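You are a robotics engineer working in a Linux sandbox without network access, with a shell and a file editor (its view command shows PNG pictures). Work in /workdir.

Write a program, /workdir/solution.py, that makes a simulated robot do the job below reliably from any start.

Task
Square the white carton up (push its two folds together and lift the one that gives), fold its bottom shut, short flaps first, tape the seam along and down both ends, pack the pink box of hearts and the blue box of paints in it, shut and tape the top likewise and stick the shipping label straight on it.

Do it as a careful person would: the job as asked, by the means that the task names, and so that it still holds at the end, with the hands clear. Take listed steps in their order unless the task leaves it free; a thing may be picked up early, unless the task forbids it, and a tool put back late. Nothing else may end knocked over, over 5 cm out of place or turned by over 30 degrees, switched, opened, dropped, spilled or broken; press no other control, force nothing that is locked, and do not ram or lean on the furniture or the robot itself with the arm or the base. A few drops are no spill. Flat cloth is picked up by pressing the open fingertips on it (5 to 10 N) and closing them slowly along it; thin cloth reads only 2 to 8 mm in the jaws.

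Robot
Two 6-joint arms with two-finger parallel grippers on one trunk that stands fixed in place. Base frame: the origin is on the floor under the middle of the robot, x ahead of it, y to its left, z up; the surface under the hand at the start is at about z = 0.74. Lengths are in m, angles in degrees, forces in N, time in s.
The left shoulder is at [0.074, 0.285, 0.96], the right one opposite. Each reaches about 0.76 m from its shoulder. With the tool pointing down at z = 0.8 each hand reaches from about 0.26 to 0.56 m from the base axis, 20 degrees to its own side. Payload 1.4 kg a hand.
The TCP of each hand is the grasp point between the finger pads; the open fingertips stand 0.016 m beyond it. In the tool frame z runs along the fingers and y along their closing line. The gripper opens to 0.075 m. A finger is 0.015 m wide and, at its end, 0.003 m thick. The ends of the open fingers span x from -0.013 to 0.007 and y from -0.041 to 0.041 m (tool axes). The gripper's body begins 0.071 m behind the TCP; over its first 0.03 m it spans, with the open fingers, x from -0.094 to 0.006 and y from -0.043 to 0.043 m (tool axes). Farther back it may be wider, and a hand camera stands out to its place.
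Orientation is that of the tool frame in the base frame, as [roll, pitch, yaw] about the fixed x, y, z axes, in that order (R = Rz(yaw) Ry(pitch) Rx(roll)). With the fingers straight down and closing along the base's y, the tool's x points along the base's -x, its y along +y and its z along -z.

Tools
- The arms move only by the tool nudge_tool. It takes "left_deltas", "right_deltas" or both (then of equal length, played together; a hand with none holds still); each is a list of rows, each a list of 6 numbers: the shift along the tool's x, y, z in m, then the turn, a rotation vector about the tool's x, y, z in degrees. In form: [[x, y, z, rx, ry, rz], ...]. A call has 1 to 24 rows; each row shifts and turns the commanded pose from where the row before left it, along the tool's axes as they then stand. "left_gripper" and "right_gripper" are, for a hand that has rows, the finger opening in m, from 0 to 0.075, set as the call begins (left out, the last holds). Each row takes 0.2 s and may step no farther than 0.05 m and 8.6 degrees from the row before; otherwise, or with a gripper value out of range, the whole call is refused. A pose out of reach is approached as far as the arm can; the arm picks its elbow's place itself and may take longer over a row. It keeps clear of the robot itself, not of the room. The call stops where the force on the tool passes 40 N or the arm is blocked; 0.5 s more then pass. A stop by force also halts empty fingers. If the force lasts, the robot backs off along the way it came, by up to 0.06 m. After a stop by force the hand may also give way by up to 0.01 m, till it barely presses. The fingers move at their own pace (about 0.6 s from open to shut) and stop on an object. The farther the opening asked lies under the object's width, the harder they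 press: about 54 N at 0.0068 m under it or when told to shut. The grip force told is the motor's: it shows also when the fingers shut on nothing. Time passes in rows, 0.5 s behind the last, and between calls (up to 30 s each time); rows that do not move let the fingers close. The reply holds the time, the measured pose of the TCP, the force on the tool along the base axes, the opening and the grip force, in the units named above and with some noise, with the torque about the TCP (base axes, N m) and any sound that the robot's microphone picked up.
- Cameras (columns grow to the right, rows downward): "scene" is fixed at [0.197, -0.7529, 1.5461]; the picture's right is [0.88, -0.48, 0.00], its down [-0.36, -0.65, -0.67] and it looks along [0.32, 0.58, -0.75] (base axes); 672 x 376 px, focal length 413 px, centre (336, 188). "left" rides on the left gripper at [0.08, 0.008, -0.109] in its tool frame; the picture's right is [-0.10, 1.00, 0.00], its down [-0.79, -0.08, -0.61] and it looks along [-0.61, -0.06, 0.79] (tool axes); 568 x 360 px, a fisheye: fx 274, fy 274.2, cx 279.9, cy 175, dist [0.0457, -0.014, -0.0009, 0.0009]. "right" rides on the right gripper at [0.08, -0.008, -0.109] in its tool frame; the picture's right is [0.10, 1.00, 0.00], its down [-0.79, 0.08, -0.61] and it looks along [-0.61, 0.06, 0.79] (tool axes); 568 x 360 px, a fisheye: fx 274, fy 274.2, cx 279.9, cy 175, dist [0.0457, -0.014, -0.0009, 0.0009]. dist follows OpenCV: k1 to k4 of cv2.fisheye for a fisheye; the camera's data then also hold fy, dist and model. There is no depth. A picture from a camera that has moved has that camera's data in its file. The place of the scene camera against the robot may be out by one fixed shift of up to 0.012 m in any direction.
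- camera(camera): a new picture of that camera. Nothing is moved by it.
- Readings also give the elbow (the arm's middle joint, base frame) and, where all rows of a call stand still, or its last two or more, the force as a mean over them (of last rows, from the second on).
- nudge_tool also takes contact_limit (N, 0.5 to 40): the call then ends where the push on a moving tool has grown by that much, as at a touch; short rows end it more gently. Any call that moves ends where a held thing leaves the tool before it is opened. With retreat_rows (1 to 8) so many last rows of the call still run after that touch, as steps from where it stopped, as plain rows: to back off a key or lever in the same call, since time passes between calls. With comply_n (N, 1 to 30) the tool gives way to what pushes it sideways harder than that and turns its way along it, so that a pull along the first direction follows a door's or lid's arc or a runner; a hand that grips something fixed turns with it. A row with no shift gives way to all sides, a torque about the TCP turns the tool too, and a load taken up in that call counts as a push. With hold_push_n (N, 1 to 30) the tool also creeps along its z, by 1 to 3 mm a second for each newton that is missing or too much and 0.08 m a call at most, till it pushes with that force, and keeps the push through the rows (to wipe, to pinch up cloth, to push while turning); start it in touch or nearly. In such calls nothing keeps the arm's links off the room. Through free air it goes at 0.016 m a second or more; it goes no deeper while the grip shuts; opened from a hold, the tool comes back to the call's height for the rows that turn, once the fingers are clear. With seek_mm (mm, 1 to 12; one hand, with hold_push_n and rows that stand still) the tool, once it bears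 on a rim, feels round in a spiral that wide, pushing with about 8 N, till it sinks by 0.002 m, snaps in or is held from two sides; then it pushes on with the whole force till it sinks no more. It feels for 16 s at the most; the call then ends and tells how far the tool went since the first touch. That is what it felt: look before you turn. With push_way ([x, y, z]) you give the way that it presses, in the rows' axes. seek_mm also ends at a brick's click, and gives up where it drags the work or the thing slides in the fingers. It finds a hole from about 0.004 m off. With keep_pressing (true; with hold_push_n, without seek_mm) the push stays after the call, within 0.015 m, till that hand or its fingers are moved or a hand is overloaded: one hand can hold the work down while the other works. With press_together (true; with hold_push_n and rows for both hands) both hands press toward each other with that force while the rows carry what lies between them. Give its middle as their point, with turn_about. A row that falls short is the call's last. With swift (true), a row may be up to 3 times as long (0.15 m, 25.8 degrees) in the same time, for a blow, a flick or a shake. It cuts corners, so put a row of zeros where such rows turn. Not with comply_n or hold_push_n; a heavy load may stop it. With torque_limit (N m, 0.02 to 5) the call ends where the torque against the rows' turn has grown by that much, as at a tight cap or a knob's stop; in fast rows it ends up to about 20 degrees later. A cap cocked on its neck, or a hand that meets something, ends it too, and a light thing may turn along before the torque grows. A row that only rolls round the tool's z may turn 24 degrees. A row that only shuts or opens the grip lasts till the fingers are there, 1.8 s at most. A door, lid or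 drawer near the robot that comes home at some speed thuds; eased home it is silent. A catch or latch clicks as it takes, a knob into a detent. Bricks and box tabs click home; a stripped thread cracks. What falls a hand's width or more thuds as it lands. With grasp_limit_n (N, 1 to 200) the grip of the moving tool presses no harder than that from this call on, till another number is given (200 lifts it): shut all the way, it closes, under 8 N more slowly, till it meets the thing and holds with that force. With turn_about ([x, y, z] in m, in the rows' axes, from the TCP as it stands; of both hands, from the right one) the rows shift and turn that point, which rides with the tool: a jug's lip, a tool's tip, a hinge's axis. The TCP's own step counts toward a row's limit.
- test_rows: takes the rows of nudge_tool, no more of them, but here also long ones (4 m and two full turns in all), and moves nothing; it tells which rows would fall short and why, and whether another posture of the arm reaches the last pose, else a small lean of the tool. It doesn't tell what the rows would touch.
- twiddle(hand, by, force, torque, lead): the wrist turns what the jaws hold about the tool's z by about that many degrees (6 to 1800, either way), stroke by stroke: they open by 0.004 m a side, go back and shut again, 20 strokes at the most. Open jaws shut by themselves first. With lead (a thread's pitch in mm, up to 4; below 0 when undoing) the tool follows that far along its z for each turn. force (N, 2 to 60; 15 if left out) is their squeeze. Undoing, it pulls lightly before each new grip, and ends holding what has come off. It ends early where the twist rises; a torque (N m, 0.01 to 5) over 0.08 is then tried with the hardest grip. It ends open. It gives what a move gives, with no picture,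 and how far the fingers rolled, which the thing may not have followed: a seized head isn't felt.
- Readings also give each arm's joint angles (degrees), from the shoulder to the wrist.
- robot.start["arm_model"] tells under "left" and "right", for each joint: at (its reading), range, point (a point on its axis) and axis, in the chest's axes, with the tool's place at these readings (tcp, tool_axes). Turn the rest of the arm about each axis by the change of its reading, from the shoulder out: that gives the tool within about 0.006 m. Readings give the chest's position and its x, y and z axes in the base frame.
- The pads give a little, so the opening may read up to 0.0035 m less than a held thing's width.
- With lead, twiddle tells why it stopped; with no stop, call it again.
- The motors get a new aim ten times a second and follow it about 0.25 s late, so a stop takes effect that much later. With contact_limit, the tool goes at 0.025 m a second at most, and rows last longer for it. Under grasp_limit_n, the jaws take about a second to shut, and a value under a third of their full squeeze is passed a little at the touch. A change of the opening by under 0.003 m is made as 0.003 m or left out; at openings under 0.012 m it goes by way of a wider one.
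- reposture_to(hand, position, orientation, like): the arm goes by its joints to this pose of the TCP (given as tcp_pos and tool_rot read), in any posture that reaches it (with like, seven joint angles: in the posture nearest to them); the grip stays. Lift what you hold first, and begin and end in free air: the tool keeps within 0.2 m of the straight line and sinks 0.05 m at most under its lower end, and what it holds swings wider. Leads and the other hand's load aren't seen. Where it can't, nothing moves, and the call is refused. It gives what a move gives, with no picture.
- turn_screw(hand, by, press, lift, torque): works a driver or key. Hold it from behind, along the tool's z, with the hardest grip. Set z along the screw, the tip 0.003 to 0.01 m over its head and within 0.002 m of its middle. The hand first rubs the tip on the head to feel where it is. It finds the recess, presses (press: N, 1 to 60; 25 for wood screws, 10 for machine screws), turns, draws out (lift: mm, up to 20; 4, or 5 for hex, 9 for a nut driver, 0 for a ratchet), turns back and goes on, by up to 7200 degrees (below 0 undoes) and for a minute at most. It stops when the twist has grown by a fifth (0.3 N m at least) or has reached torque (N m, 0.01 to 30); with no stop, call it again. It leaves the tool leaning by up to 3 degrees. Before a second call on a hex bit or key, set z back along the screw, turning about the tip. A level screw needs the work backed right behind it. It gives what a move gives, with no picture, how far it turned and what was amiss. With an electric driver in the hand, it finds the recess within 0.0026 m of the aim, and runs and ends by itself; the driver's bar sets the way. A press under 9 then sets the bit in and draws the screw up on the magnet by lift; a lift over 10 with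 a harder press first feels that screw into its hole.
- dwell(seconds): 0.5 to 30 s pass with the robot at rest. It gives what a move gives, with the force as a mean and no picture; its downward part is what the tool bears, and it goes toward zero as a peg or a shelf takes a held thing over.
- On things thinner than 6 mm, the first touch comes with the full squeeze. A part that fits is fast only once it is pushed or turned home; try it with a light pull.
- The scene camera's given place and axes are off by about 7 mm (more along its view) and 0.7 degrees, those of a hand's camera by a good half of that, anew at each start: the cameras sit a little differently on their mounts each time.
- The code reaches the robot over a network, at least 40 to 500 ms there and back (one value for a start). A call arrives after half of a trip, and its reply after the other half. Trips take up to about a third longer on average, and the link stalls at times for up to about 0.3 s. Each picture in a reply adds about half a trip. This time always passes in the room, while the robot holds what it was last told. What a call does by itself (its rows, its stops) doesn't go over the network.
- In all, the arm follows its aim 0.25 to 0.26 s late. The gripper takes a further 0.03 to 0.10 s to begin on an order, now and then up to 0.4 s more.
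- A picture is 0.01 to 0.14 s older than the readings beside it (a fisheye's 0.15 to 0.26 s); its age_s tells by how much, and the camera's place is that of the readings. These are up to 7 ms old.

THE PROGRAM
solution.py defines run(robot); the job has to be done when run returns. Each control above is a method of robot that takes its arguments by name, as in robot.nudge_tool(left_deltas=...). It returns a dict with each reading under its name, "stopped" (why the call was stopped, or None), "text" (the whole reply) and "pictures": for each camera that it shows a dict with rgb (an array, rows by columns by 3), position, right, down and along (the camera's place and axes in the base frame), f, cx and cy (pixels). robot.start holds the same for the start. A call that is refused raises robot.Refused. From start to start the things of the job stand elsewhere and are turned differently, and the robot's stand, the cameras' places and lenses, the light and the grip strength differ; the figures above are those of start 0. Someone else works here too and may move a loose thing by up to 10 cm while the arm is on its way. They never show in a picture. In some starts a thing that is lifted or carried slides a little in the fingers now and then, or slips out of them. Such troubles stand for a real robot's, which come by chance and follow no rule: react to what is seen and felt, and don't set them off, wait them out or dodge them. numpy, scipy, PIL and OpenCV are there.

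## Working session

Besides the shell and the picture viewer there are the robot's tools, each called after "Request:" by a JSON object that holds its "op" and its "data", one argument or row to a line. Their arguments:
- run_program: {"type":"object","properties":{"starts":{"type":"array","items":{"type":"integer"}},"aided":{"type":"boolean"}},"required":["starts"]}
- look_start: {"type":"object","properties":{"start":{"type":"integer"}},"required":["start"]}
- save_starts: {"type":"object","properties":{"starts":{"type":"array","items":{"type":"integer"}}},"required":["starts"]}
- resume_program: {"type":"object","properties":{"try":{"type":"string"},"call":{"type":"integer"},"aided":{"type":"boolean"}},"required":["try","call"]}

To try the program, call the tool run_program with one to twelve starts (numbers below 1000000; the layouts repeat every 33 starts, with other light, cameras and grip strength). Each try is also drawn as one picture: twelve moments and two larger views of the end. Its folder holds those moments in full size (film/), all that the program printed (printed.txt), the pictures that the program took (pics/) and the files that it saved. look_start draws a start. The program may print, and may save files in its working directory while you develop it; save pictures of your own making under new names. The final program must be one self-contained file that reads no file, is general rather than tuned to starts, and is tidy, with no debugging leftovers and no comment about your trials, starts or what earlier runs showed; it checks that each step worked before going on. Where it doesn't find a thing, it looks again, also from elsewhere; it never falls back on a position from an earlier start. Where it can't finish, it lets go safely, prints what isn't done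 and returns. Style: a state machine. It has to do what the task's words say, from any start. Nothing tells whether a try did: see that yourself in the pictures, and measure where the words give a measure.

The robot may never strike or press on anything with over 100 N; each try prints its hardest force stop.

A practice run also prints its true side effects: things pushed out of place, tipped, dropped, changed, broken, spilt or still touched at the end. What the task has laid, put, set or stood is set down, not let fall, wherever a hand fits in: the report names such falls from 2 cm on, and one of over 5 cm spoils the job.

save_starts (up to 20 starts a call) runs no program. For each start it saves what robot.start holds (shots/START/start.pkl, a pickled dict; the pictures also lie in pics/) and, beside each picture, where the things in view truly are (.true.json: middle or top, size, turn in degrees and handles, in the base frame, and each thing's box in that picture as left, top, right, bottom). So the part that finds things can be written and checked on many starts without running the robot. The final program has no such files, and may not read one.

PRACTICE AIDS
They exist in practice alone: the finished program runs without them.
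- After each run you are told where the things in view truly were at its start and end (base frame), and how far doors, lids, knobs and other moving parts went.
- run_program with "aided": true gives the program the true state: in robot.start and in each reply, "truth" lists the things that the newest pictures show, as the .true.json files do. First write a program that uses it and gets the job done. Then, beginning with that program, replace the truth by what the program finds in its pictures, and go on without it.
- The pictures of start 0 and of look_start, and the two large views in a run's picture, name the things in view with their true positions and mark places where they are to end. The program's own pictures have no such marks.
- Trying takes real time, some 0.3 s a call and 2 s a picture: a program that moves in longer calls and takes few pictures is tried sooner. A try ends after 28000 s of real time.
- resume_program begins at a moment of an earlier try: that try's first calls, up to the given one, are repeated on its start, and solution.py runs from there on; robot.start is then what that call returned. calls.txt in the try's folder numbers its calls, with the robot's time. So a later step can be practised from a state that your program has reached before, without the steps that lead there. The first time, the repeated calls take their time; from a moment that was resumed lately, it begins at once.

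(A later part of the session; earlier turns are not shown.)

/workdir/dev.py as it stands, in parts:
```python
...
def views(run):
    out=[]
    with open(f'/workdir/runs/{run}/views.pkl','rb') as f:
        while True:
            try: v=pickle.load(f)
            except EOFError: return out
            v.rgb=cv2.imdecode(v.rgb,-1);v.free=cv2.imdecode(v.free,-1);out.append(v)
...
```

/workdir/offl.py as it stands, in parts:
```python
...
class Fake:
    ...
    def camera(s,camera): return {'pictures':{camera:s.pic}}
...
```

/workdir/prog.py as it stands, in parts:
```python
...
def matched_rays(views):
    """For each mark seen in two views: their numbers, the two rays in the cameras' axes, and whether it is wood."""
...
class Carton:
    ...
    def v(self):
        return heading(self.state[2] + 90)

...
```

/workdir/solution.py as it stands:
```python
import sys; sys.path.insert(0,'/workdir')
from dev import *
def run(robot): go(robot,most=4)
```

```bash
cd /workdir && cat src/i_opening.py && cat dev.py
```

```text
# ---------------------------------------------------------------- opening and moving the carton

SHEET_PRESS = 7
FRONT_CORNER = vec(-0.013, 0, 0.016)  # of the fingertips
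SPAN = WIDTH + CARD / 2
LYING_CLAMP = (50, 15, -15)


def in_step(*poses):
    """Ways for both hands, from poses of both."""
    return {name: [pose[name] for pose in poses] for name in SIDES}


def clamp(side, middle, u, dip, splay, roll, out=0.0, force=0.0):
    """A shut hand points at its end wall, splayed toward a direction that dips below the horizontal."""
    inward, toward = side * u, cos(dip) * np.cross(Z, u) - sin(dip) * Z
    R = frame(cos(splay) * inward + sin(splay) * toward, toward) @ turn(Z, -side * roll)
    return Aim(middle - (HALF_LENGTH + out) * inward, R, force=force * (inward + 0.05 * Z))


class Handling:
    """Slides, opens, stands up and turns over the carton."""

    def __init__(self, scene):
        self.scene, self.rig = scene, scene.rig
        self.left, self.right = self.rig.left, self.rig.right

    def depth_of_work(self, size, y, best):
        """How far ahead a footprint lies clear of the feeder, as near to the best depth as may be."""
        def cost(x):
            room = self.scene.room(posed(outline(size), vec(x, y, -90)), ('sheet', 'carton', 'gun', *BOXES)).min()
            return abs(x - best) + 5 * max(0.012 - room, 0)

        return min(np.arange(0.34, 0.48, 0.005), key=cost)

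    def sheet_goal(self):
        return vec(self.depth_of_work(vec(0.46, SHEET[1]), -0.02, max(0.43, self.scene.front + 0.11)), -0.075, -90)

    def sheet_lies_well(self):
        off = self.scene.places['sheet'] - self.sheet_goal()
        return -0.03 < off[0] < 0.01 and abs(off[1]) < 0.025 and abs(wrap(off[2])) < 6

    def closing_place(self, stance):
        """Where both arms can fold and tape; nearer the robot, that is farther to the right."""
        x = self.depth_of_work(vec(0.22, 0.16), -0.08, max(0.445, self.scene.front + 0.085))
        return vec(x, 0.35 * (x - 0.45) - (0.078 if stance == 'upright' else 0.06), 90 * (x - 0.45) - 86.5)

    def turning_place(self):
        return vec(self.depth_of_work(vec(0.22, 0.26), 0, max(0.43, self.scene.front + 0.11)), 0, -90)

    def packing_place(self):
        return vec(max(0.38, self.scene.front + 0.065), 0.02, -90)

    def presses(self, arm, points):
        """Fingertips on the sheet at these points, as upright as the arm's reach allows, or None."""
        for lean in (5, 11, 17, 22):
            aims = [Aim(point, arm.leaning(point, lean)) for point in points]
            room = self.rig.room(arm.spheres(np.array([arm.solve(aim)[0] for aim in aims]), 0), self.rig.obstacles).min()
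            if arm.margin(*aims, aims[0].by(0.03 * Z)) > 8 and room > 0.027 and \
                    min(point[0] for point in points) > self.scene.front + 0.02:
                return aims
        return None

    def stroke(self, start, end):
        """Ways for the hands that take the sheet from one place to another; one hand cannot turn it."""
        places = np.linspace(start, end, 4)

        def way(arm, offset):
            return self.presses(arm, [at_height(place, TABLE + 0.009) + turn(Z, place[2] - start[2]) @ offset
                                      for place in places])

        across = 0.09 * heading(90 - (end[2] - start[2]) / 2)
        ways = {name: way(arm, arm.side * across) for name, arm in self.rig.arms.items()}
        if all(ways.values()):
            return ways
        for lead, (name, arm) in product((0, 0.04, 0.08), self.rig.arms.items()) if end[2] == start[2] else ():
            aims = way(arm, lead * unit((end - start) * LEVEL))
            if aims:
                return {name: aims}
        return None

    def next_stroke(self, goal):
        start = self.scene.places['sheet']
        points = outline(SHEET)

        def cost(end):
            way = np.array([posed(points, place) for place in np.linspace(start, end, 7)])
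            room = self.scene.room(way, ['sheet']).min(1)
            return (abs(wrap(end[2] - goal[2])) / 100 + norm((end - goal)[:2])
                    + 30 * np.maximum(min(0.012, room[0]) - room, 0).max())

        turning = np.clip(wrap(goal[2] - start[2]), -45, 45)
        ends = [vec(goal[0] + dx, goal[1] + dy, start[2] + share * turning) for dx, dy, share in
                product(np.arange(-0.06, 0.07, 0.03), np.arange(-0.12, 0.07, 0.03), (1, 0.5, 0))]
        for end in sorted(ends, key=cost):
            ways = self.stroke(start, end)
            if ways:
                return ways, end
        raise Setback('the flat carton is out of reach')

    def slide_sheet(self, goal):
        rig, start = self.rig, self.scene.places['sheet']
        ways, end = self.next_stroke(goal)
        rig.travel(**{name: ways[name][0].by(0.03 * Z) if name in ways else rest(name) for name in SIDES},
                   jaws=dict.fromkeys(SIDES, 0))
        if not self.scene.still_at('sheet', start, 0.015, rig.arms.values()):
            return
        rig.move(**{name: way[0].by(0.01 * Z) for name, way in ways.items()})
        rig.move(**{name: way[0].pushing(-SHEET_PRESS * Z) for name, way in ways.items()}, gain=0)
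        rig.move(**{name: [aim.pushing(2 * unit(aim.p - way[0].p) - SHEET_PRESS * Z, Z) for aim in way[1:]]
                    for name, way in ways.items()}, times=3, step=0.015)
        rig.move(**{name: rig.arms[name].here().by(0.06 * Z) for name in ways}, free=True)
        self.scene.note('sheet', end)
        self.scene.find('sheet', rig.arms.values())

    def stop(self, carton, tilt, out):
        """The left fingertips on the table beside the left fold."""
        return Aim(at_height(carton.at(-HALF_LENGTH - out), TABLE + 0.002), tool(carton.state[2], tilt, -90))

    def set_down(self, **aims):
        """Sets fingertips straight down on the table; gives where they stand."""
        self.rig.move(**{name: aim.by(0.007 * Z) for name, aim in aims.items()}, times=2)
        self.rig.move(**aims, gain=0)
        self.rig.move(**{name: aim.pushing(-3 * Z) for name, aim in aims.items()}, gain=0)
        return [self.rig.arms[name].here(aim.at) for name, aim in aims.items()]

    def lift_fold(self):
        """Pushes the two folds together and lifts the right one. Gives the tube, or None if the sheet has moved."""
        rig, tilt = self.rig, 22
        for _ in range(3):
            place = self.scene.places['sheet']
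            tube = Carton('lying', np.r_[place - (WIDTH / 2) * heading(place[2]), 25, ALL_UP])
            u, stop = tube.u, self.stop(tube, 38, 0.007)
            poke = Aim(at_height(tube.at(HALF_LENGTH + WIDTH + 0.012), TABLE + 0.02 * sin(tilt)),
                       tool(place[2] + 180, tilt), FRONT_CORNER)
            rig.travel(stop.by(0.04 * Z), poke.by(0.04 * Z), jaws={'left': 0, 'right': 0.06})
            if self.scene.still_at('sheet', place, 0.004, rig.arms.values()):
                break
            if not self.sheet_lies_well():
                return None
        else:
            raise Setback('the flat carton does not keep still')
        stop, poke = self.set_down(left=stop, right=poke)
        rig.move(right=poke.by(0.001 * Z), gain=0)
        rig.move(stop.pushing(-3 * Z), poke.by(0.001 * Z - 0.02 * u).pushing(-2 * u), gain=0.3, step=0.01)
        rig.move(stop.pushing(5 * u - 3 * Z), self.right.aim.pushing(-8 * u, u), gain=0.3, times=2)
        hinge = self.right.point(FRONT_CORNER) - SPAN * u
        self.scene.forget('sheet')
        self.scene.note_carton(tube)
        for angle, push in ((3, 10), (5, 14), (7, 18), (11, 19), (18, 17), (28, 12), (42, 7), (58, 4), (76, 2.5)):
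            outward, onward = cos(angle) * u + sin(angle) * Z, cos(angle) * Z - sin(angle) * u
            rig.move(stop.pushing(max(push * cos(angle) - 2, 0) * u - 3 * Z),
                     Aim(hinge + SPAN * outward, poke.R, poke.at, 0.7 * onward - push * outward, outward),
                     gain=0.4, step=0.012, angle=3)
        rig.move(stop, [replace(poke, p=hinge + radius * (cos(angle) * u + sin(angle) * Z))
                        for angle, radius in ((58, SPAN), (40, SPAN + 0.01), (32, SPAN + 0.05))], free=True)
        rig.move(left=stop.by(0.03 * Z - 0.02 * u), free=True)
        return tube

    def over_bend(self, tube):
        """Leans the tube over so far that it springs back square. The right jaws straddle its upper corner."""
        rig, u, start = self.rig, tube.u, tube.state[3]
        hinge, gap, tilt = at_height(tube.at(HALF_LENGTH - CARD / 2), TABLE + CARD / 2), 0.05, 30

        def corner(angle, out=0.0, press=0.0):
            behind = gap * (cos(tilt) + sin(tilt) * cos(max(angle, 60)) / sin(max(angle, 60)))
            p = hinge + SPAN * (cos(angle) * u + sin(angle) * Z) + (CARD / 2 + out - behind) * u
            return Aim(p + (0.006 * (press == 0) + out) * Z, tool(tube.state[2] + 180, tilt, 90), TIP + gap / 2 * Y,
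                       -press * Z)

        stop = self.stop(tube, 50, 0.006)
        rig.travel(stop.by(0.04 * Z - 0.02 * u), corner(start, 0.035), jaws={'left': 0, 'right': gap})
        stop = self.set_down(left=stop)[0].pushing(-3 * Z)
        rig.move(right=corner(start, 0.008))
        for angles in np.array_split(np.linspace(start, 108, 12), 3):
            rig.move(right=[corner(angle) for angle in angles], gain=0.5, step=0.015)
        rig.move(right=corner(110, press=3), gain=0.3)
        rig.move(left=[stop.pushing(ZERO).by(0.006 * Z - 0.012 * u), stop.pushing(ZERO).by(0.03 * Z - 0.12 * u)],
                 free=True)
        for angle in (120, 130, 137):
            rig.move(right=corner(angle, press=3), gain=0.4, step=0.012)
        rig.move(right=[corner(angle) for angle in (125, 110, 95, 80)] + [corner(76, 0.04)], free=True, step=0.02)
        return replace(tube, state=np.r_[tube.state[:3], 84, ALL_UP])

    def suited(self, arm, middles, axes, poses):
        """Poses of the clamp, changed as little as an arm needs on a way; they turn the carton just as far."""
        def changed(first_dip, last_dip, splay, roll):
            dips = np.linspace(first_dip, last_dip, len(poses))
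            return poses + np.c_[dips, np.full(len(poses), splay), roll - dips]

        def cost(change):
            aims = [clamp(arm.side, middles[k], axes[k], *pose) for k, pose in enumerate(changed(*change))
                    if k in (0, 1, len(poses) // 2, len(poses) - 2, len(poses) - 1)]
            room = self.rig.room(arm.spheres(np.array([arm.solve(aim)[0] for aim in aims]), 0), ['carton']).min()
            return max(11 - arm.margin(*aims), 0) / 4 + 100 * max(0.008 - room, 0) + norm(change / reach) / 2

        reach = vec(35, 35, 4, 50)
        poses = changed(*refine(cost, np.zeros(4), -reach, reach, self.rig.random)[0])
        if arm.margin(*(clamp(arm.side, *place, *pose) for *place, pose in zip(middles, axes, poses))) < -5:
            raise Setback('the carton is out of reach')
        return poses

    def tumble(self, carton, grasp, poses, goal, height, lift):
        """Lifts the carton by its end walls, turns it through poses of the clamp, and sets it down as the goal."""
        rig, landing, last = self.rig, at_height(goal.state, height), len(poses) + 1
        shares = np.r_[0, np.linspace(0, 1, len(poses)), 1][:, None]
        middles, axes = grasp + shares * (landing - grasp), unit(carton.u + shares * (goal.u - carton.u))
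        middles[1:last, 2] = height + lift
        poses = {name: self.suited(arm, middles, axes, np.vstack([poses[0], poses, poses[-1]]))
                 for name, arm in rig.arms.items()}

        def both(k, out, force=0.0, up=0.0, splay=0.0):
            return {name: clamp(side, middles[k] + up * Z, axes[k], *poses[name][k] + splay * Y, out, force)
                    for name, side in SIDES.items()}

        rig.travel(**both(0, 0.025, up=0.01, splay=10), jaws=dict.fromkeys(SIDES, 0))
        rig.move(**both(0, 0.01), times=2)
        for force in (3, 7):
            rig.move(**both(0, 0, force), gain=0)
        out = norm(self.left.point() - self.right.point()) / 2 - HALF_LENGTH
        if abs(out) > 0.012:
            raise Setback('the carton is not between the hands')
        self.scene.carton_to_be = goal
        rig.move(**both(1, out, 7), gain=0, step=0.015)
        for first in range(2, last, 5):
            rig.move(**in_step(*(both(k, out, 7) for k in range(first, min(first + 5, last)))), gain=0, step=0.015)
        for up in (0.012, -0.008):
            rig.move(**both(last, out, 7, up), gain=0, step=0.015)
        rig.move(**both(last, 0.01), free=True)
        rig.move(**in_step(both(last, 0.03), both(last, 0.05, up=0.03, splay=12)), free=True)
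        self.scene.carton_to_be = carton
        self.scene.note_carton(goal)
        return goal

    def stand_up(self, tube):
        """Stands the lying tube on its top flaps, which point away from the robot."""
        place = self.closing_place('bottom up')
        if place[0] > self.turning_place()[0] + 0.02:
            place = self.turning_place() - 0.04 * Y
        return self.tumble(tube, at_height(tube.at(HALF_WIDTH * cos(tube.state[3])), TABLE + HALF_WIDTH),
                           np.linspace(LYING_CLAMP, (65, 15, 61), 11), Carton('bottom up', np.r_[place, tube.state[3:]]),
                           TABLE + SHEET[1] / 2 + 0.002, 0.042)

    def turn_over(self, carton):
        return self.tumble(carton, carton.at(0, 0, -0.07), np.linspace((37, 15, 10), (70, 15, 153), 21),
                           Carton('upright', np.r_[self.packing_place(), 90, ALL_UP]), TABLE + 0.073, 0.082)

    def shift(self, carton, place):
        lying = carton.stance == 'lying'
        grasp = carton.at(0, 0, -HALF_WIDTH if lying else -0.03)
        return self.tumble(carton, grasp, np.full((2, 3), LYING_CLAMP if lying else (65, 15, 95)),
                           replace(carton, state=np.r_[place, carton.state[3:]]), grasp[2], 0.014)
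"dev harness: logs, pickles the job at each state, resumes"
import prog,pickle,sys,os,traceback
from prog import *
np.set_printoptions(precision=3,suppress=True,linewidth=200)
S=dict(n=0,truth={},job=None,fresh={},t=0)
def log(*a):
    with open('log.txt','a') as f: print(*a,file=f)
def brief(T):
    o=[]
    for n,t in T.items():
        if 'now' in t and n.startswith('white'):
            w=n.split()
            if len(w)>4 and abs(t['now'])<1.5: continue
            if len(w)==4 and w[2]!='back': continue
            o.append(w[2][0].upper()+(w[3][0] if len(w)>4 else 'W')+'=%.0f'%t['now'])
    s=' '.join(sorted(o,key=lambda a:(a[1],a[0])))
    if 'white carton' in T: t=T['white carton'];s+=" |%d %d %d"%tuple(round(x*1e3) for x in t['centre'])+f" y{t['yaw']:.0f} t{t['tilt']}"
    if 'label' in S.get('state','') and 'shipping label' in T: t=T['shipping label'];s=s[s.find('|'):]+" L%d %d %d"%tuple(round(x*1e3) for x in t['centre'])+f" y{t['yaw']:.0f} t{t['tilt']} z{t['foot_top_z']}"
    return s
def push(a):
    "force at the aim point, from the joints' deflection"
    rd=inverse(a.side,*a.reading)[0];tau=STIFFNESS*(inverse(a.side,*a.command)[0]-rd-a.friction*a.sense)-a.work_torque(a.q,None)
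    Jp=jacobian(a.side,a.q,a.point(a.aim.at))[:3];w=1/np.array([0.4,1.0,1.2,0.15,0.1,0.1])
    return np.linalg.lstsq(Jp.T*w[:,None],tau*w,rcond=None)[0]
def where():
    fr=[f for f in traceback.extract_stack() if f.filename.endswith(('prog.py','solution.py')) and f.name not in('call','send','move','travel','grip','look','work','enter','run','after_stop','<lambda>','<listcomp>')]
    return '/'.join(f.name for f in fr[-2:])+':%d'%fr[-1].lineno if fr else ''
class Robot:
    def __init__(s,r): s.r=r;s.start=r.start;s.Refused=r.Refused;s.see(r.start)
    def see(s,reply):
        if 'truth' in reply:
            S['fresh']={t['name']:t for t in reply['truth']};S['truth'].update(S['fresh'])
    def __getattr__(s,name):
        def f(**k):
            try: reply=getattr(s.r,name)(**k)
            except s.r.Refused as e: log('REFUSED',e);raise
            S['n']+=1;s.see(reply);S['t']=reply.get('time_s',S['t']);S['hands']=[h for h in SIDES if h+'_deltas' in k]
            if name=='camera': log(f"#{S['n']} pic {k['camera']} {where()}")
            return reply
        return f
_call=Rig.call;_send=Rig.send
def call(rig,control,**k):
    reply=_call(rig,control,**k);S['reply']=reply
    S.setdefault('odd',[]).extend(l[:150] for l in reply['text'].split('\n') if not l.startswith(('left_','right_','time_s','chest','left joints','right joints','stops so')))
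    return reply
def send(rig,poses,jaws,**k):
    r=_send(rig,poses,jaws,**k);o=[]
    for h in poses:
        a=rig.arms[h];A=a.aim;c=poses[h][-1];d=norm(c[0]-a.reading[0])
        lag=f" L{d*1e3:.0f}/{np.abs(inverse(a.side,*c)[0]-inverse(a.side,*a.reading)[0]).max():.0f}" if d>0.04 else ''
        o.append(f"{h[0]} e{((a.point(A.at)-A.p)*1000).round().astype(int).tolist()} {norm(turn_between(A.R,a.R)):.0f}d F{push(a).round().astype(int).tolist()} R{norm(np.array(S['reply'][h+'_contact_force'])):.0f} g{a.gap*1e3:.0f}{lag}".replace(', ',' '))
    for h in poses:
        a=rig.arms[h];k={'gun':'red tape gun','pink box':'pink box of hearts','blue box':'blue box of paints'}.get(a.load and a.load.name)
        if k in S['fresh']:
            t=S['fresh'][k];f=lambda p:((np.array(p)-a.p)@a.R*1e3).round().astype(int).tolist()
            o.append(('H%s'%f(t['centre'])+('%s'%f(t['handles'][0]) if t.get('handles') else '')).replace(', ',' '))
    odd=S.pop('odd',[])
    A=list(rig.arms.values());cm=[arm_spheres(a.side,inverse(a.side,*(poses[a.name][-1] if a.name in poses else a.command))[0],hand_spheres(a.gap)) for a in A];ms=[arm_spheres(a.side,inverse(a.side,*a.reading)[0],hand_spheres(a.gap)) for a in A]
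    G=[sphere_gap(a,b)*1e3 for a,b in((ms[0],ms[1]),(ms[0],cm[1]),(cm[0],ms[1]),(cm[0],cm[1]))]
    if min(G)<35: o.append('G%.0f/%.0f/%.0f/%.0f'%tuple(G))
    log(f"#{S['n']} {S['t']:.0f}s {where()}",' '.join(o),brief(S['fresh']),*(['>>',odd] if odd else []))
    for k,cams in S.get('snap',{}).items():
        if k in where() and 'look' not in where() and not any(f.name=='travel' for f in traceback.extract_stack()):
            for cam in cams: rig.look(cam)
    return r
Rig.call=call;Rig.send=send
_look=Rig.look
def look(rig,camera):
    v=_look(rig,camera);v.n=S['n'];v.truth=dict(S['fresh'])
    c=copy(v);c.rgb=cv2.imencode('.png',v.rgb)[1];c.free=cv2.imencode('.png',v.free)[1]
    with open('views.pkl','ab') as f: pickle.dump(c,f)
    return v
Rig.look=look
def views(run):
    out=[]
    with open(f'/workdir/runs/{run}/views.pkl','rb') as f:
        while True:
            try: v=pickle.load(f)
            except EOFError: return out
            v.rgb=cv2.imdecode(v.rgb,-1);v.free=cv2.imdecode(v.free,-1);out.append(v)
def save(job,state):
    r=job.rig.robot;job.rig.robot=None
    pickle.dump((job,state,S['truth']),open(f"job_{S['n']}.pkl",'wb'));job.rig.robot=r
def load(run,n=None):
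    import glob
    if n is None: n=max(int(f.split('_')[-1][:-4]) for f in glob.glob(f'/workdir/runs/{run}/job_*.pkl'))
    return pickle.load(open(f'/workdir/runs/{run}/job_{n}.pkl','rb'))
class Halt(BaseException): pass
def halt(): raise Halt
def go(robot,resume=None,stop=None,state=None,then=None,cls=None,most=9,snap={}):
    S['snap']=snap
    cls=cls or Job;r=Robot(robot)
    if resume:
        job,st,T=load(*resume);job.__class__=cls;job.rig.robot=r;S['n']=resume[1];S['truth']={**T,**S['truth']};state=state or st
    else: job=cls(r)
    pass
    S['job']=job;_enter=cls.enter
    def enter(self,st):
        S['state']=st;save(self,st);msg=f"== #{S['n']} {S['t']:.0f}s {st}";log(msg)
        if st==stop: raise Halt
        try: return _enter(self,st)
        except TROUBLES as e: log('!! SETBACK',type(e).__name__,e,[(f.name,f.lineno) for f in traceback.extract_tb(e.__traceback__)[2:]]);S['bad']=S.get('bad',0)+1;(S['bad']>most) and (save(self,None),halt());raise
    cls.enter=enter
    try: job.work(state or 'survey');save(job,None)
    except Halt: pass
    except Exception: log(traceback.format_exc());print(traceback.format_exc()[-120:]);save(job,None);return
    if then: then(job);save(job,None)
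_fit=prog.fit
def fit(shape,guess,spread,views,colour,*a,**k):
    f=_fit(shape,guess,spread,views,colour,*a,**k)
    if S['job']: log(f"   fit {colour} {''.join(v.camera[0] for v in views)[:6]} s{f.support:.2f}",(f.state*np.r_[1e3,1e3,np.ones(len(f.state)-2)]).round(0).astype(int).tolist(),'+-',(f.doubt*np.r_[1e3,1e3,np.ones(len(f.state)-2)]).round(1).tolist()[:4])
    return f
prog.fit=fit

_planned=Taping.planned.__func__
def planned(cls,scene):
    t=_planned(cls,scene);log(f"   leeway {t.leeway():.2f} slant {t.slant:.0f} pitch {t.pitch:.0f} hold",(t.hold.p-scene.carton.rim).round(3),t.hold.R[:,2].round(2));return t
Taping.planned=classmethod(planned)
def upgrade(job):
    job.rig.__dict__.setdefault('gains',{});job.visits=Counter();job.failures=Counter()
    if isinstance(job.scene.__dict__.setdefault('fallen_gun',None),tuple): job.scene.fallen_gun=None;job.scene.forget('gun')
    for a in job.rig.arms.values(): a.__dict__.setdefault('squeeze',0)
    for c in (job.boxes,job.gun): c.arm.__dict__.setdefault('way_back',getattr(c,'taken',None))
_load=load
def load(*a):
    r=_load(*a);upgrade(r[0]);return r
```

```bash
cd /workdir && cat src/c_vision.py; cat ed.py lg sm
```

```text
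# ---------------------------------------------------------------- pictures and calibration

def camera_axes(picture):
    return frame(vec(*picture['along']), vec(*picture['right']))


class View:
    """A picture, its camera, and the spheres of the arms that may hide things in it."""

    def __init__(self, camera, picture, arms):
        self.camera, self.rgb, self.arms = camera, np.ascontiguousarray(picture['rgb']), arms
        self.position, self.axes = vec(*picture['position']), camera_axes(picture)
        self.focal = vec(picture['f'], picture.get('fy', picture['f']))
        self.centre = vec(picture['cx'], picture['cy'])
        self.lens = np.r_[picture['dist'][::-1], 1] if picture.get('model') == 'fisheye' else None
        self.size = vec(*self.rgb.shape[1::-1])
        self.read = self.q = None
        self.free = self.free_pixels()

    def palest(self):
        colours = np.float32(cv2.GaussianBlur(self.rgb, (0, 0), 1.5)[self.free > 0][::7]) + 6
        colours = colours[colours.max(1) < 256]
        colours = colours[colours.min(1) >= np.percentile(colours.min(1), 93)]
        return np.median(colours / colours[:, 1:2], 0)

    def balance(self, gains):
        self.rgb = np.clip(self.rgb * gains, 0, 255).astype(np.uint8)

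    def project(self, points):
        local = (points - self.position) @ self.axes
        if self.lens is None:
            return self.centre + self.focal * local[..., :2] / np.maximum(local[..., 2:], 1e-3)
        radius = np.maximum(norm(local[..., :2]), 1e-9)
        angle = np.minimum(np.arctan2(radius, local[..., 2]), 1.5)
        return self.centre + self.focal * local[..., :2] * (angle * np.polyval(self.lens, angle ** 2) / radius)[..., None]

    def local_rays(self, pixels):
        flat = (pixels - self.centre) / self.focal
        if self.lens is None:
            return unit(np.concatenate([flat, np.ones_like(flat[..., :1])], -1))
        radius = angle = norm(flat)[..., None]
        for _ in range(6):
            angle = radius / np.polyval(self.lens, angle ** 2)
        return np.concatenate([unit(flat) * np.sin(angle), np.cos(angle)], -1)

    def on_plane(self, pixels, z):
        rays = self.local_rays(pixels) @ self.axes.T
        return self.position + rays * (z - self.position[2]) / np.minimum(rays[..., 2:], -1e-3)

    def coarse_rays(self):
        return self.local_rays(np.stack(np.meshgrid(*(np.arange(1.5, side, 4) for side in self.size)), -1))

    def mask(self, coarse):
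        return cv2.resize(coarse.astype(np.uint8), self.rgb.shape[1::-1], interpolation=cv2.INTER_NEAREST)

    def behind(self, faces, point=None):
        """This view without the pixels in which faces stand, or stand nearer than a point."""
        rays, view = self.coarse_rays() @ self.axes.T, copy(self)
        depths = meets(faces, self.position, rays.reshape(-1, 3)).reshape(rays.shape[:2])
        view.free = self.free & self.mask(np.isinf(depths) if point is None else depths > norm(point - self.position))
        return view

    def free_pixels(self):
        """A mask of the pixels that show neither the arms nor the rim of the lens."""
        rays = self.coarse_rays()
        middles = (self.arms[:, :3] - self.position) @ self.axes
        apart = norm(middles) > 0.045
        middles, radii = middles[apart], self.arms[apart, 3] + 0.002 + 0.006 * (norm(middles[apart]) > 0.25)
        along = rays @ middles.T
        hidden = ((along > 0) & (norm(middles) ** 2 - along ** 2 < radii ** 2)).any(-1)
        if self.lens is not None:
            hidden |= rays[..., 2] < cos(60)
        return self.mask(~hidden)

    def sample(self, image, pixels):
        """Values of an image of this view at pixels of any shape; 0 outside of it."""
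        flat = pixels.reshape(-1, 2).astype(np.float32)
        padded = np.pad(flat, ((0, -len(flat) % 256), (0, 0))).reshape(-1, 256, 2)
        values = cv2.remap(image, padded, None, cv2.INTER_LINEAR).reshape(-1, *image.shape[2:])
        return values[:len(flat)].reshape(*pixels.shape[:-1], *image.shape[2:])

    def shows(self, points):
        return self.sample(self.free, self.project(points)) > 0


def table_grid(z, step):
    return np.stack([*np.meshgrid(np.arange(0.1, 0.9, step), np.arange(-0.8, 0.6, step)), ], -1) @ [X, Y] + z * Z


def features(view):
    """Pixels and descriptors of marks, found in the picture as it is and as seen from straight above."""
    sift = cv2.SIFT_create(900, contrastThreshold=0.012, enable_precise_upscale=True)
    grey = cv2.cvtColor(view.rgb, cv2.COLOR_RGB2GRAY)
    wood = cv2.blur(likeness(view, 'wood'), (9, 9))
    grid = table_grid(TABLE, 0.0015)[::-1]
    pixels, distance = view.project(grid), norm(grid - view.position)
    sharp = distance ** 2 < 0.004 * view.focal[0] * (view.position[2] - TABLE)
    found = []
    for image, mask, lookup in ((grey, view.free, None),
                                (view.sample(grey, pixels), view.sample(view.free, pixels) * sharp, pixels)):
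        keys, descriptors = sift.detectAndCompute(image, cv2.erode(mask.astype(np.uint8), np.ones((7, 7))))
        if len(keys) < 2:
            found.append(None)
            continue
        spots = np.float32([key.pt for key in keys])
        if lookup is not None:
            spots = cv2.remap(np.float32(lookup), spots[None], None, cv2.INTER_LINEAR)[0]
        found.append((view.local_rays(spots), np.sqrt(descriptors / descriptors.sum(1, keepdims=True)),
                      view.sample(wood, spots) > 0.7))
    return found


def matched_rays(views):
    """For each mark seen in two views: their numbers, the two rays in the cameras' axes, and whether it is wood."""
    marks, matches = [features(view) for view in views], []
    for i, j in combinations(range(len(views)), 2):
        for first, second in zip(marks[i], marks[j]):
            if not first or not second or norm(views[i].position - views[j].position) < 0.04:
                continue
            unlike = 1 - first[1] @ second[1].T
            best, (least, runner_up) = unlike.argmin(1), np.partition(unlike, 1, axis=1)[:, :2].T
            good = (unlike.argmin(0)[best] == np.arange(len(best))) & (least < 0.55 * runner_up) & (least < 0.1)
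            matches.append(np.c_[np.tile([i, j], (len(best), 1)), first[0], second[0][best],
                                 first[2] & second[2][best]][good])
    matches = np.vstack(matches)
    return matches[:, :2].astype(int), matches[:, 2:8].reshape(-1, 2, 3), matches[:, 8] > 0


def ray_misses(origins, rays):
    """The angle by which two rays miss each other, and how it changes as either camera shifts and turns."""
    (a, b), base = rays, origins[1] - origins[0]
    across_a, across_b, normal = np.cross(base, a), np.cross(base, b), np.cross(a, b)
    scale = np.hypot(norm(across_a), norm(across_b))[:, None]
    miss = (normal * base).sum(1, keepdims=True) / scale
    by_shift = normal / scale - miss * (np.cross(a, across_a) + np.cross(b, across_b)) / scale ** 2
    return miss[:, 0], np.array([np.c_[-by_shift, np.cross(across_b, a) / scale],
                                 np.c_[by_shift, np.cross(b, across_a) / scale]])


def table_misses(origins, rays):
    """Likewise the angle by which two rays meet above or below the table."""
    steep = np.minimum(rays[..., 2:], -0.05)
    depths = (TABLE - origins[..., 2:]) / steep
    hits, along = origins + depths * rays, unit((rays[0] / steep[0] - rays[1] / steep[1]) * LEVEL)
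    by_shift = along - Z * (rays * along).sum(-1, keepdims=True) / steep
    slopes = np.concatenate([by_shift, depths * np.cross(rays, by_shift)], -1)
    scale = np.hypot(*norm(slopes[..., 3:]))
    return ((hits[0] - hits[1]) * along).sum(1) / scale, slopes * vec(1, -1)[:, None, None] / scale[:, None]


# What is unknown of an arm: six joint offsets, the shift and turn of its camera, and those of its base.
ARM_DOUBT = vec(1.2, 0.6, 0.6, 3, 3, 3, 0.004, 0.004, 0.004, 0.4, 0.4, 0.4, 0.008, 0.003, 0.003, 0.25, 0.8, 0.05)
SCENE_DOUBT, VIEW_DOUBT = np.repeat([0.01, 0.7], 3), np.repeat([0.0004, 0.08], 3)


def apply_calibration(rig, views, given_scene, state):
    """Poses the arms and views as a state says; gives the change of each view's pose by each of its numbers."""
    rig.scene_pose = given_scene[0] + state[36:39], turn(state[39:42]) @ given_scene[1]
    for arm, part in zip(rig.arms.values(), state[:36].reshape(2, 18)):
        arm.offset = part[:6].copy()
        arm.mount = arm.given_mount[0] + part[6:9], turn(part[9:12]) @ arm.given_mount[1]
        arm.base = part[12:15] + shoulder(arm.side) - turn(part[15:]) @ shoulder(arm.side), turn(part[15:])
    chain, plain = np.zeros((len(views), 6, len(state))), np.diag(np.repeat([1, np.radians(1)], 3))
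    for k, view in enumerate(views):
        rig.place(view)
        if view.camera == 'scene':
            chain[k, :, 36:42] = plain
        else:
            side, first = SIDES[view.camera], 18 * (view.camera == 'right')
            by_base = plain.copy()
            by_base[:3, 3:] = np.radians(np.cross(np.eye(3), view.position - shoulder(side))).T
            chain[k, :, first:first + 18] = np.c_[np.radians(jacobian(side, view.q, view.position)),
                                                  np.kron(np.eye(2), forward(side, view.q)[1]) @ plain, by_base]
        own = slice(42 + 6 * k, 48 + 6 * k)
        chain[k, :, own] = plain
        view.position, view.axes = view.position + state[own][:3], turn(state[own][3:]) @ view.axes
    return chain.reshape(-1, len(state))


def calibrate(rig, views):
    """Finds the arms' errors and the cameras' true poses by making all rays to the same marks meet.

    Marks in the wood are held to the table's plane. Gives the marks as points in space.
    """
    pairs, local, wood = matched_rays(views)
    scene = next(view for view in views if view.camera == 'scene')
    given_scene, rows = (scene.position, scene.axes), np.arange(len(pairs))
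    doubt = np.r_[ARM_DOUBT, ARM_DOUBT, SCENE_DOUBT, np.tile(VIEW_DOUBT, len(views))]
    state = np.zeros(len(doubt))
    for tolerance in [*np.geomspace(0.05, 0.0015, 16), *[0.0015] * 4]:
        chain = apply_calibration(rig, views, given_scene, state)
        origins = np.array([view.position for view in views])[pairs.T]
        rays = np.einsum('nkij,nkj->kni', np.array([view.axes for view in views])[pairs], local)
        apart, off_table = ray_misses(origins, rays), table_misses(origins, rays)
        curvature, gradient = np.diag(doubt ** -2), state / doubt ** 2
        for (miss, by_pose), share in ((apart, 1), (off_table, wood / (1 + (apart[0] / tolerance) ** 2))):
            weight = 0.5 * share / tolerance / (1 + (miss / tolerance) ** 2)
            slopes = np.zeros((len(pairs), len(views), 6))
            slopes[rows, pairs.T] = by_pose * weight[:, None]
            slopes = slopes.reshape(len(pairs), -1)
            curvature += chain.T @ (slopes.T @ slopes) @ chain
            gradient += chain.T @ (slopes.T @ (miss * weight))
        state -= np.linalg.solve(curvature, gradient)
    good = np.abs(apart[0]) < 0.002
    support = np.bincount(pairs[good].ravel(), minlength=len(views))
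    for camera in ('left', 'right', 'scene'):
        if np.median([n for n, view in zip(support, views) if view.camera == camera]) < 40:
            raise Setback(f'the {camera} camera could not be calibrated')
    for arm in rig.arms.values():
        arm.locate()
        arm.aim = arm.here()
    normal = np.cross(*rays)
    depth = (np.cross(origins[1] - origins[0], rays[1]) * normal).sum(1) / np.maximum(norm(normal) ** 2, 1e-9)
    return (origins[0] + depth[:, None] * rays[0])[good & (norm(normal) > 0.2) & (depth > 0.05)]
def sub(f,a,b,n=1):
    f='/workdir/src/'+[x for x in __import__('os').listdir('/workdir/src') if x.startswith(f)][0];s=open(f).read();assert s.count(a)>=1,(f,a);open(f,'w').write(s.replace(a,b) if n==0 else s.replace(a,b,n))
def put(f,name,text):
    "replaces the function or method of that name"
    import re
    f='/workdir/src/'+[x for x in __import__('os').listdir('/workdir/src') if x.startswith(f)][0];L=open(f).read().split('\n')
    i=[k for k,l in enumerate(L) if re.match(r'\s*(def|class) '+name+r'[(:]',l)];assert len(i)==1,(name,i);i=i[0];ind=len(L[i])-len(L[i].lstrip());j=i+1
    while j<len(L) and (not L[j].strip() or len(L[j])-len(L[j].lstrip())>ind): j+=1
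    while not L[j-1].strip(): j-=1
    new=text.strip('\n').split('\n') if text else []
    if not new:
        while j<len(L) and not L[j].strip(): j+=1
    open(f,'w').write('\n'.join(L[:i]+new+L[j:]))
#!/bin/bash
# log of the last run (or run $3), from call $1 to call $2
d=${3:-$(ls runs | tail -1)}; awk -v a=${1:-0} -v b=${2:-99999} '/^Traceback/{exit} {if($1 ~ /^#/) n=substr($1,2)+0; if($1=="==") n=substr($2,2)+0; if(n>=a && n<=b && $2!="pic") print}' runs/$d/log.txt | sed 's/^\(#[0-9]*\) [0-9]*s [a-z_<>]*\//\1 /; s/, /,/g' | cut -c1-${W:-175}
#!/bin/bash
# summary of runs with this number
for d in runs/$1_*; do echo "## $d"; grep -E "^==|SETBACK|Traceback|Error" $d/log.txt | sed 's/^== #\([0-9]*\) [0-9]*s /\1:/' | awk '/SETBACK|Error/{printf "\n%s\n", substr($0,1,260); next} !/close_carton|clear_work/{printf "%s ", $0} END{print ""}'; done
```

```bash
cd /workdir && cat > t40.py <<'E'
from dev import *
import glob
vs=views('101_start58')
print(len(vs),[v.camera[0] for v in vs][:40])
for run in ['101_start58','101_start49','101_start51','101_start53','101_start55','101_start57','101_start59','101_start48','101_start52','101_start54','101_start56','101_start68']:
    vs=views(run)[:19]
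    pairs,local,wood=matched_rays(vs)
    sup=np.bincount(pairs.ravel(),minlength=19)
    sc=vs[18];g=cv2.cvtColor(sc.rgb,cv2.COLOR_RGB2GRAY)
    print(run,sup,'mean',g.mean().round(),'sharp',cv2.Laplacian(cv2.GaussianBlur(g,(0,0),1),cv2.CV_32F).std().round(2))
E
python3 t40.py; ls runs/101_start58/pics | head -30
```

```text
95 ['l', 'r', 'l', 'r', 'l', 'r', 'l', 'r', 'l', 'r', 'l', 'r', 'l', 'r', 'l', 'r', 'l', 'r', 's', 'l', 'r', 'l', 'r', 'l', 'r', 'l', 'r', 'l', 'r', 'l', 'r', 'l', 'r', 'l', 'r', 'l', 'r', 's', 'l', 'r']
101_start58 [711 330 637 358 699 615 574 575 559 698 722 300 509 706 531 304 576 234 182] mean 126.0 sharp 7.63
101_start49 [998 468 645 454 808 627 644 783 735 764 840 479 558 629 665 529 623 384 577] mean 143.0 sharp 6.82
101_start51 [1003  390  591  366  797  619  760  678  709  716  767  390  539  716  521  385  589  272  570] mean 116.0 sharp 5.83
101_start53 [962 312 567 404 643 642 705 630 714 677 830 378 473 665 525 405 642 259 381] mean 126.0 sharp 5.46
101_start55 [949 380 582 440 591 647 546 856 541 826 637 608 560 726 483 668 554 485 293] mean 119.0 sharp 6.13
101_start57 [1041  385  650  397  795  668  671  694  826  710  902  477  552  637  671  521  738  353  398] mean 121.0 sharp 5.78
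101_start59 [ 984  452  879  524  758  995  824  925  723 1100  908  429  658 1115  770  532  643  407  384] mean 124.0 sharp 6.12
101_start48 [992 397 549 476 679 683 618 846 646 732 845 747 474 675 667 741 746 514 301] mean 125.0 sharp 6.17
101_start52 [864 423 713 431 700 545 664 582 683 746 712 452 515 724 526 501 578 383 304] mean 113.0 sharp 5.39
101_start54 [1043  510  618  489  677  922  623  997  769  953  901  487  587  936  695  606  606  459  438] mean 173.0 sharp 7.15
101_start56 [967 413 566 448 554 687 603 832 644 771 621 597 480 748 384 665 552 363 309] mean 113.0 sharp 6.87
101_start68 [1066  442  692  455  652  776  568  804  698  981  908  574  488  888  628  610  582  422  394] mean 125.0 sharp 7.34
000_left.json
000_left.png
000_right.json
000_right.png
000_scene.json
000_scene.png
002_left.json
002_left.png
003_right.json
003_right.png
006_left.json
006_left.png
007_right.json
007_right.png
009_left.json
009_left.png
010_right.json
010_right.png
013_left.json
013_left.png
014_right.json
014_right.png
017_left.json
017_left.png
018_right.json
018_right.png
020_left.json
020_left.png
021_right.json
021_right.png
```

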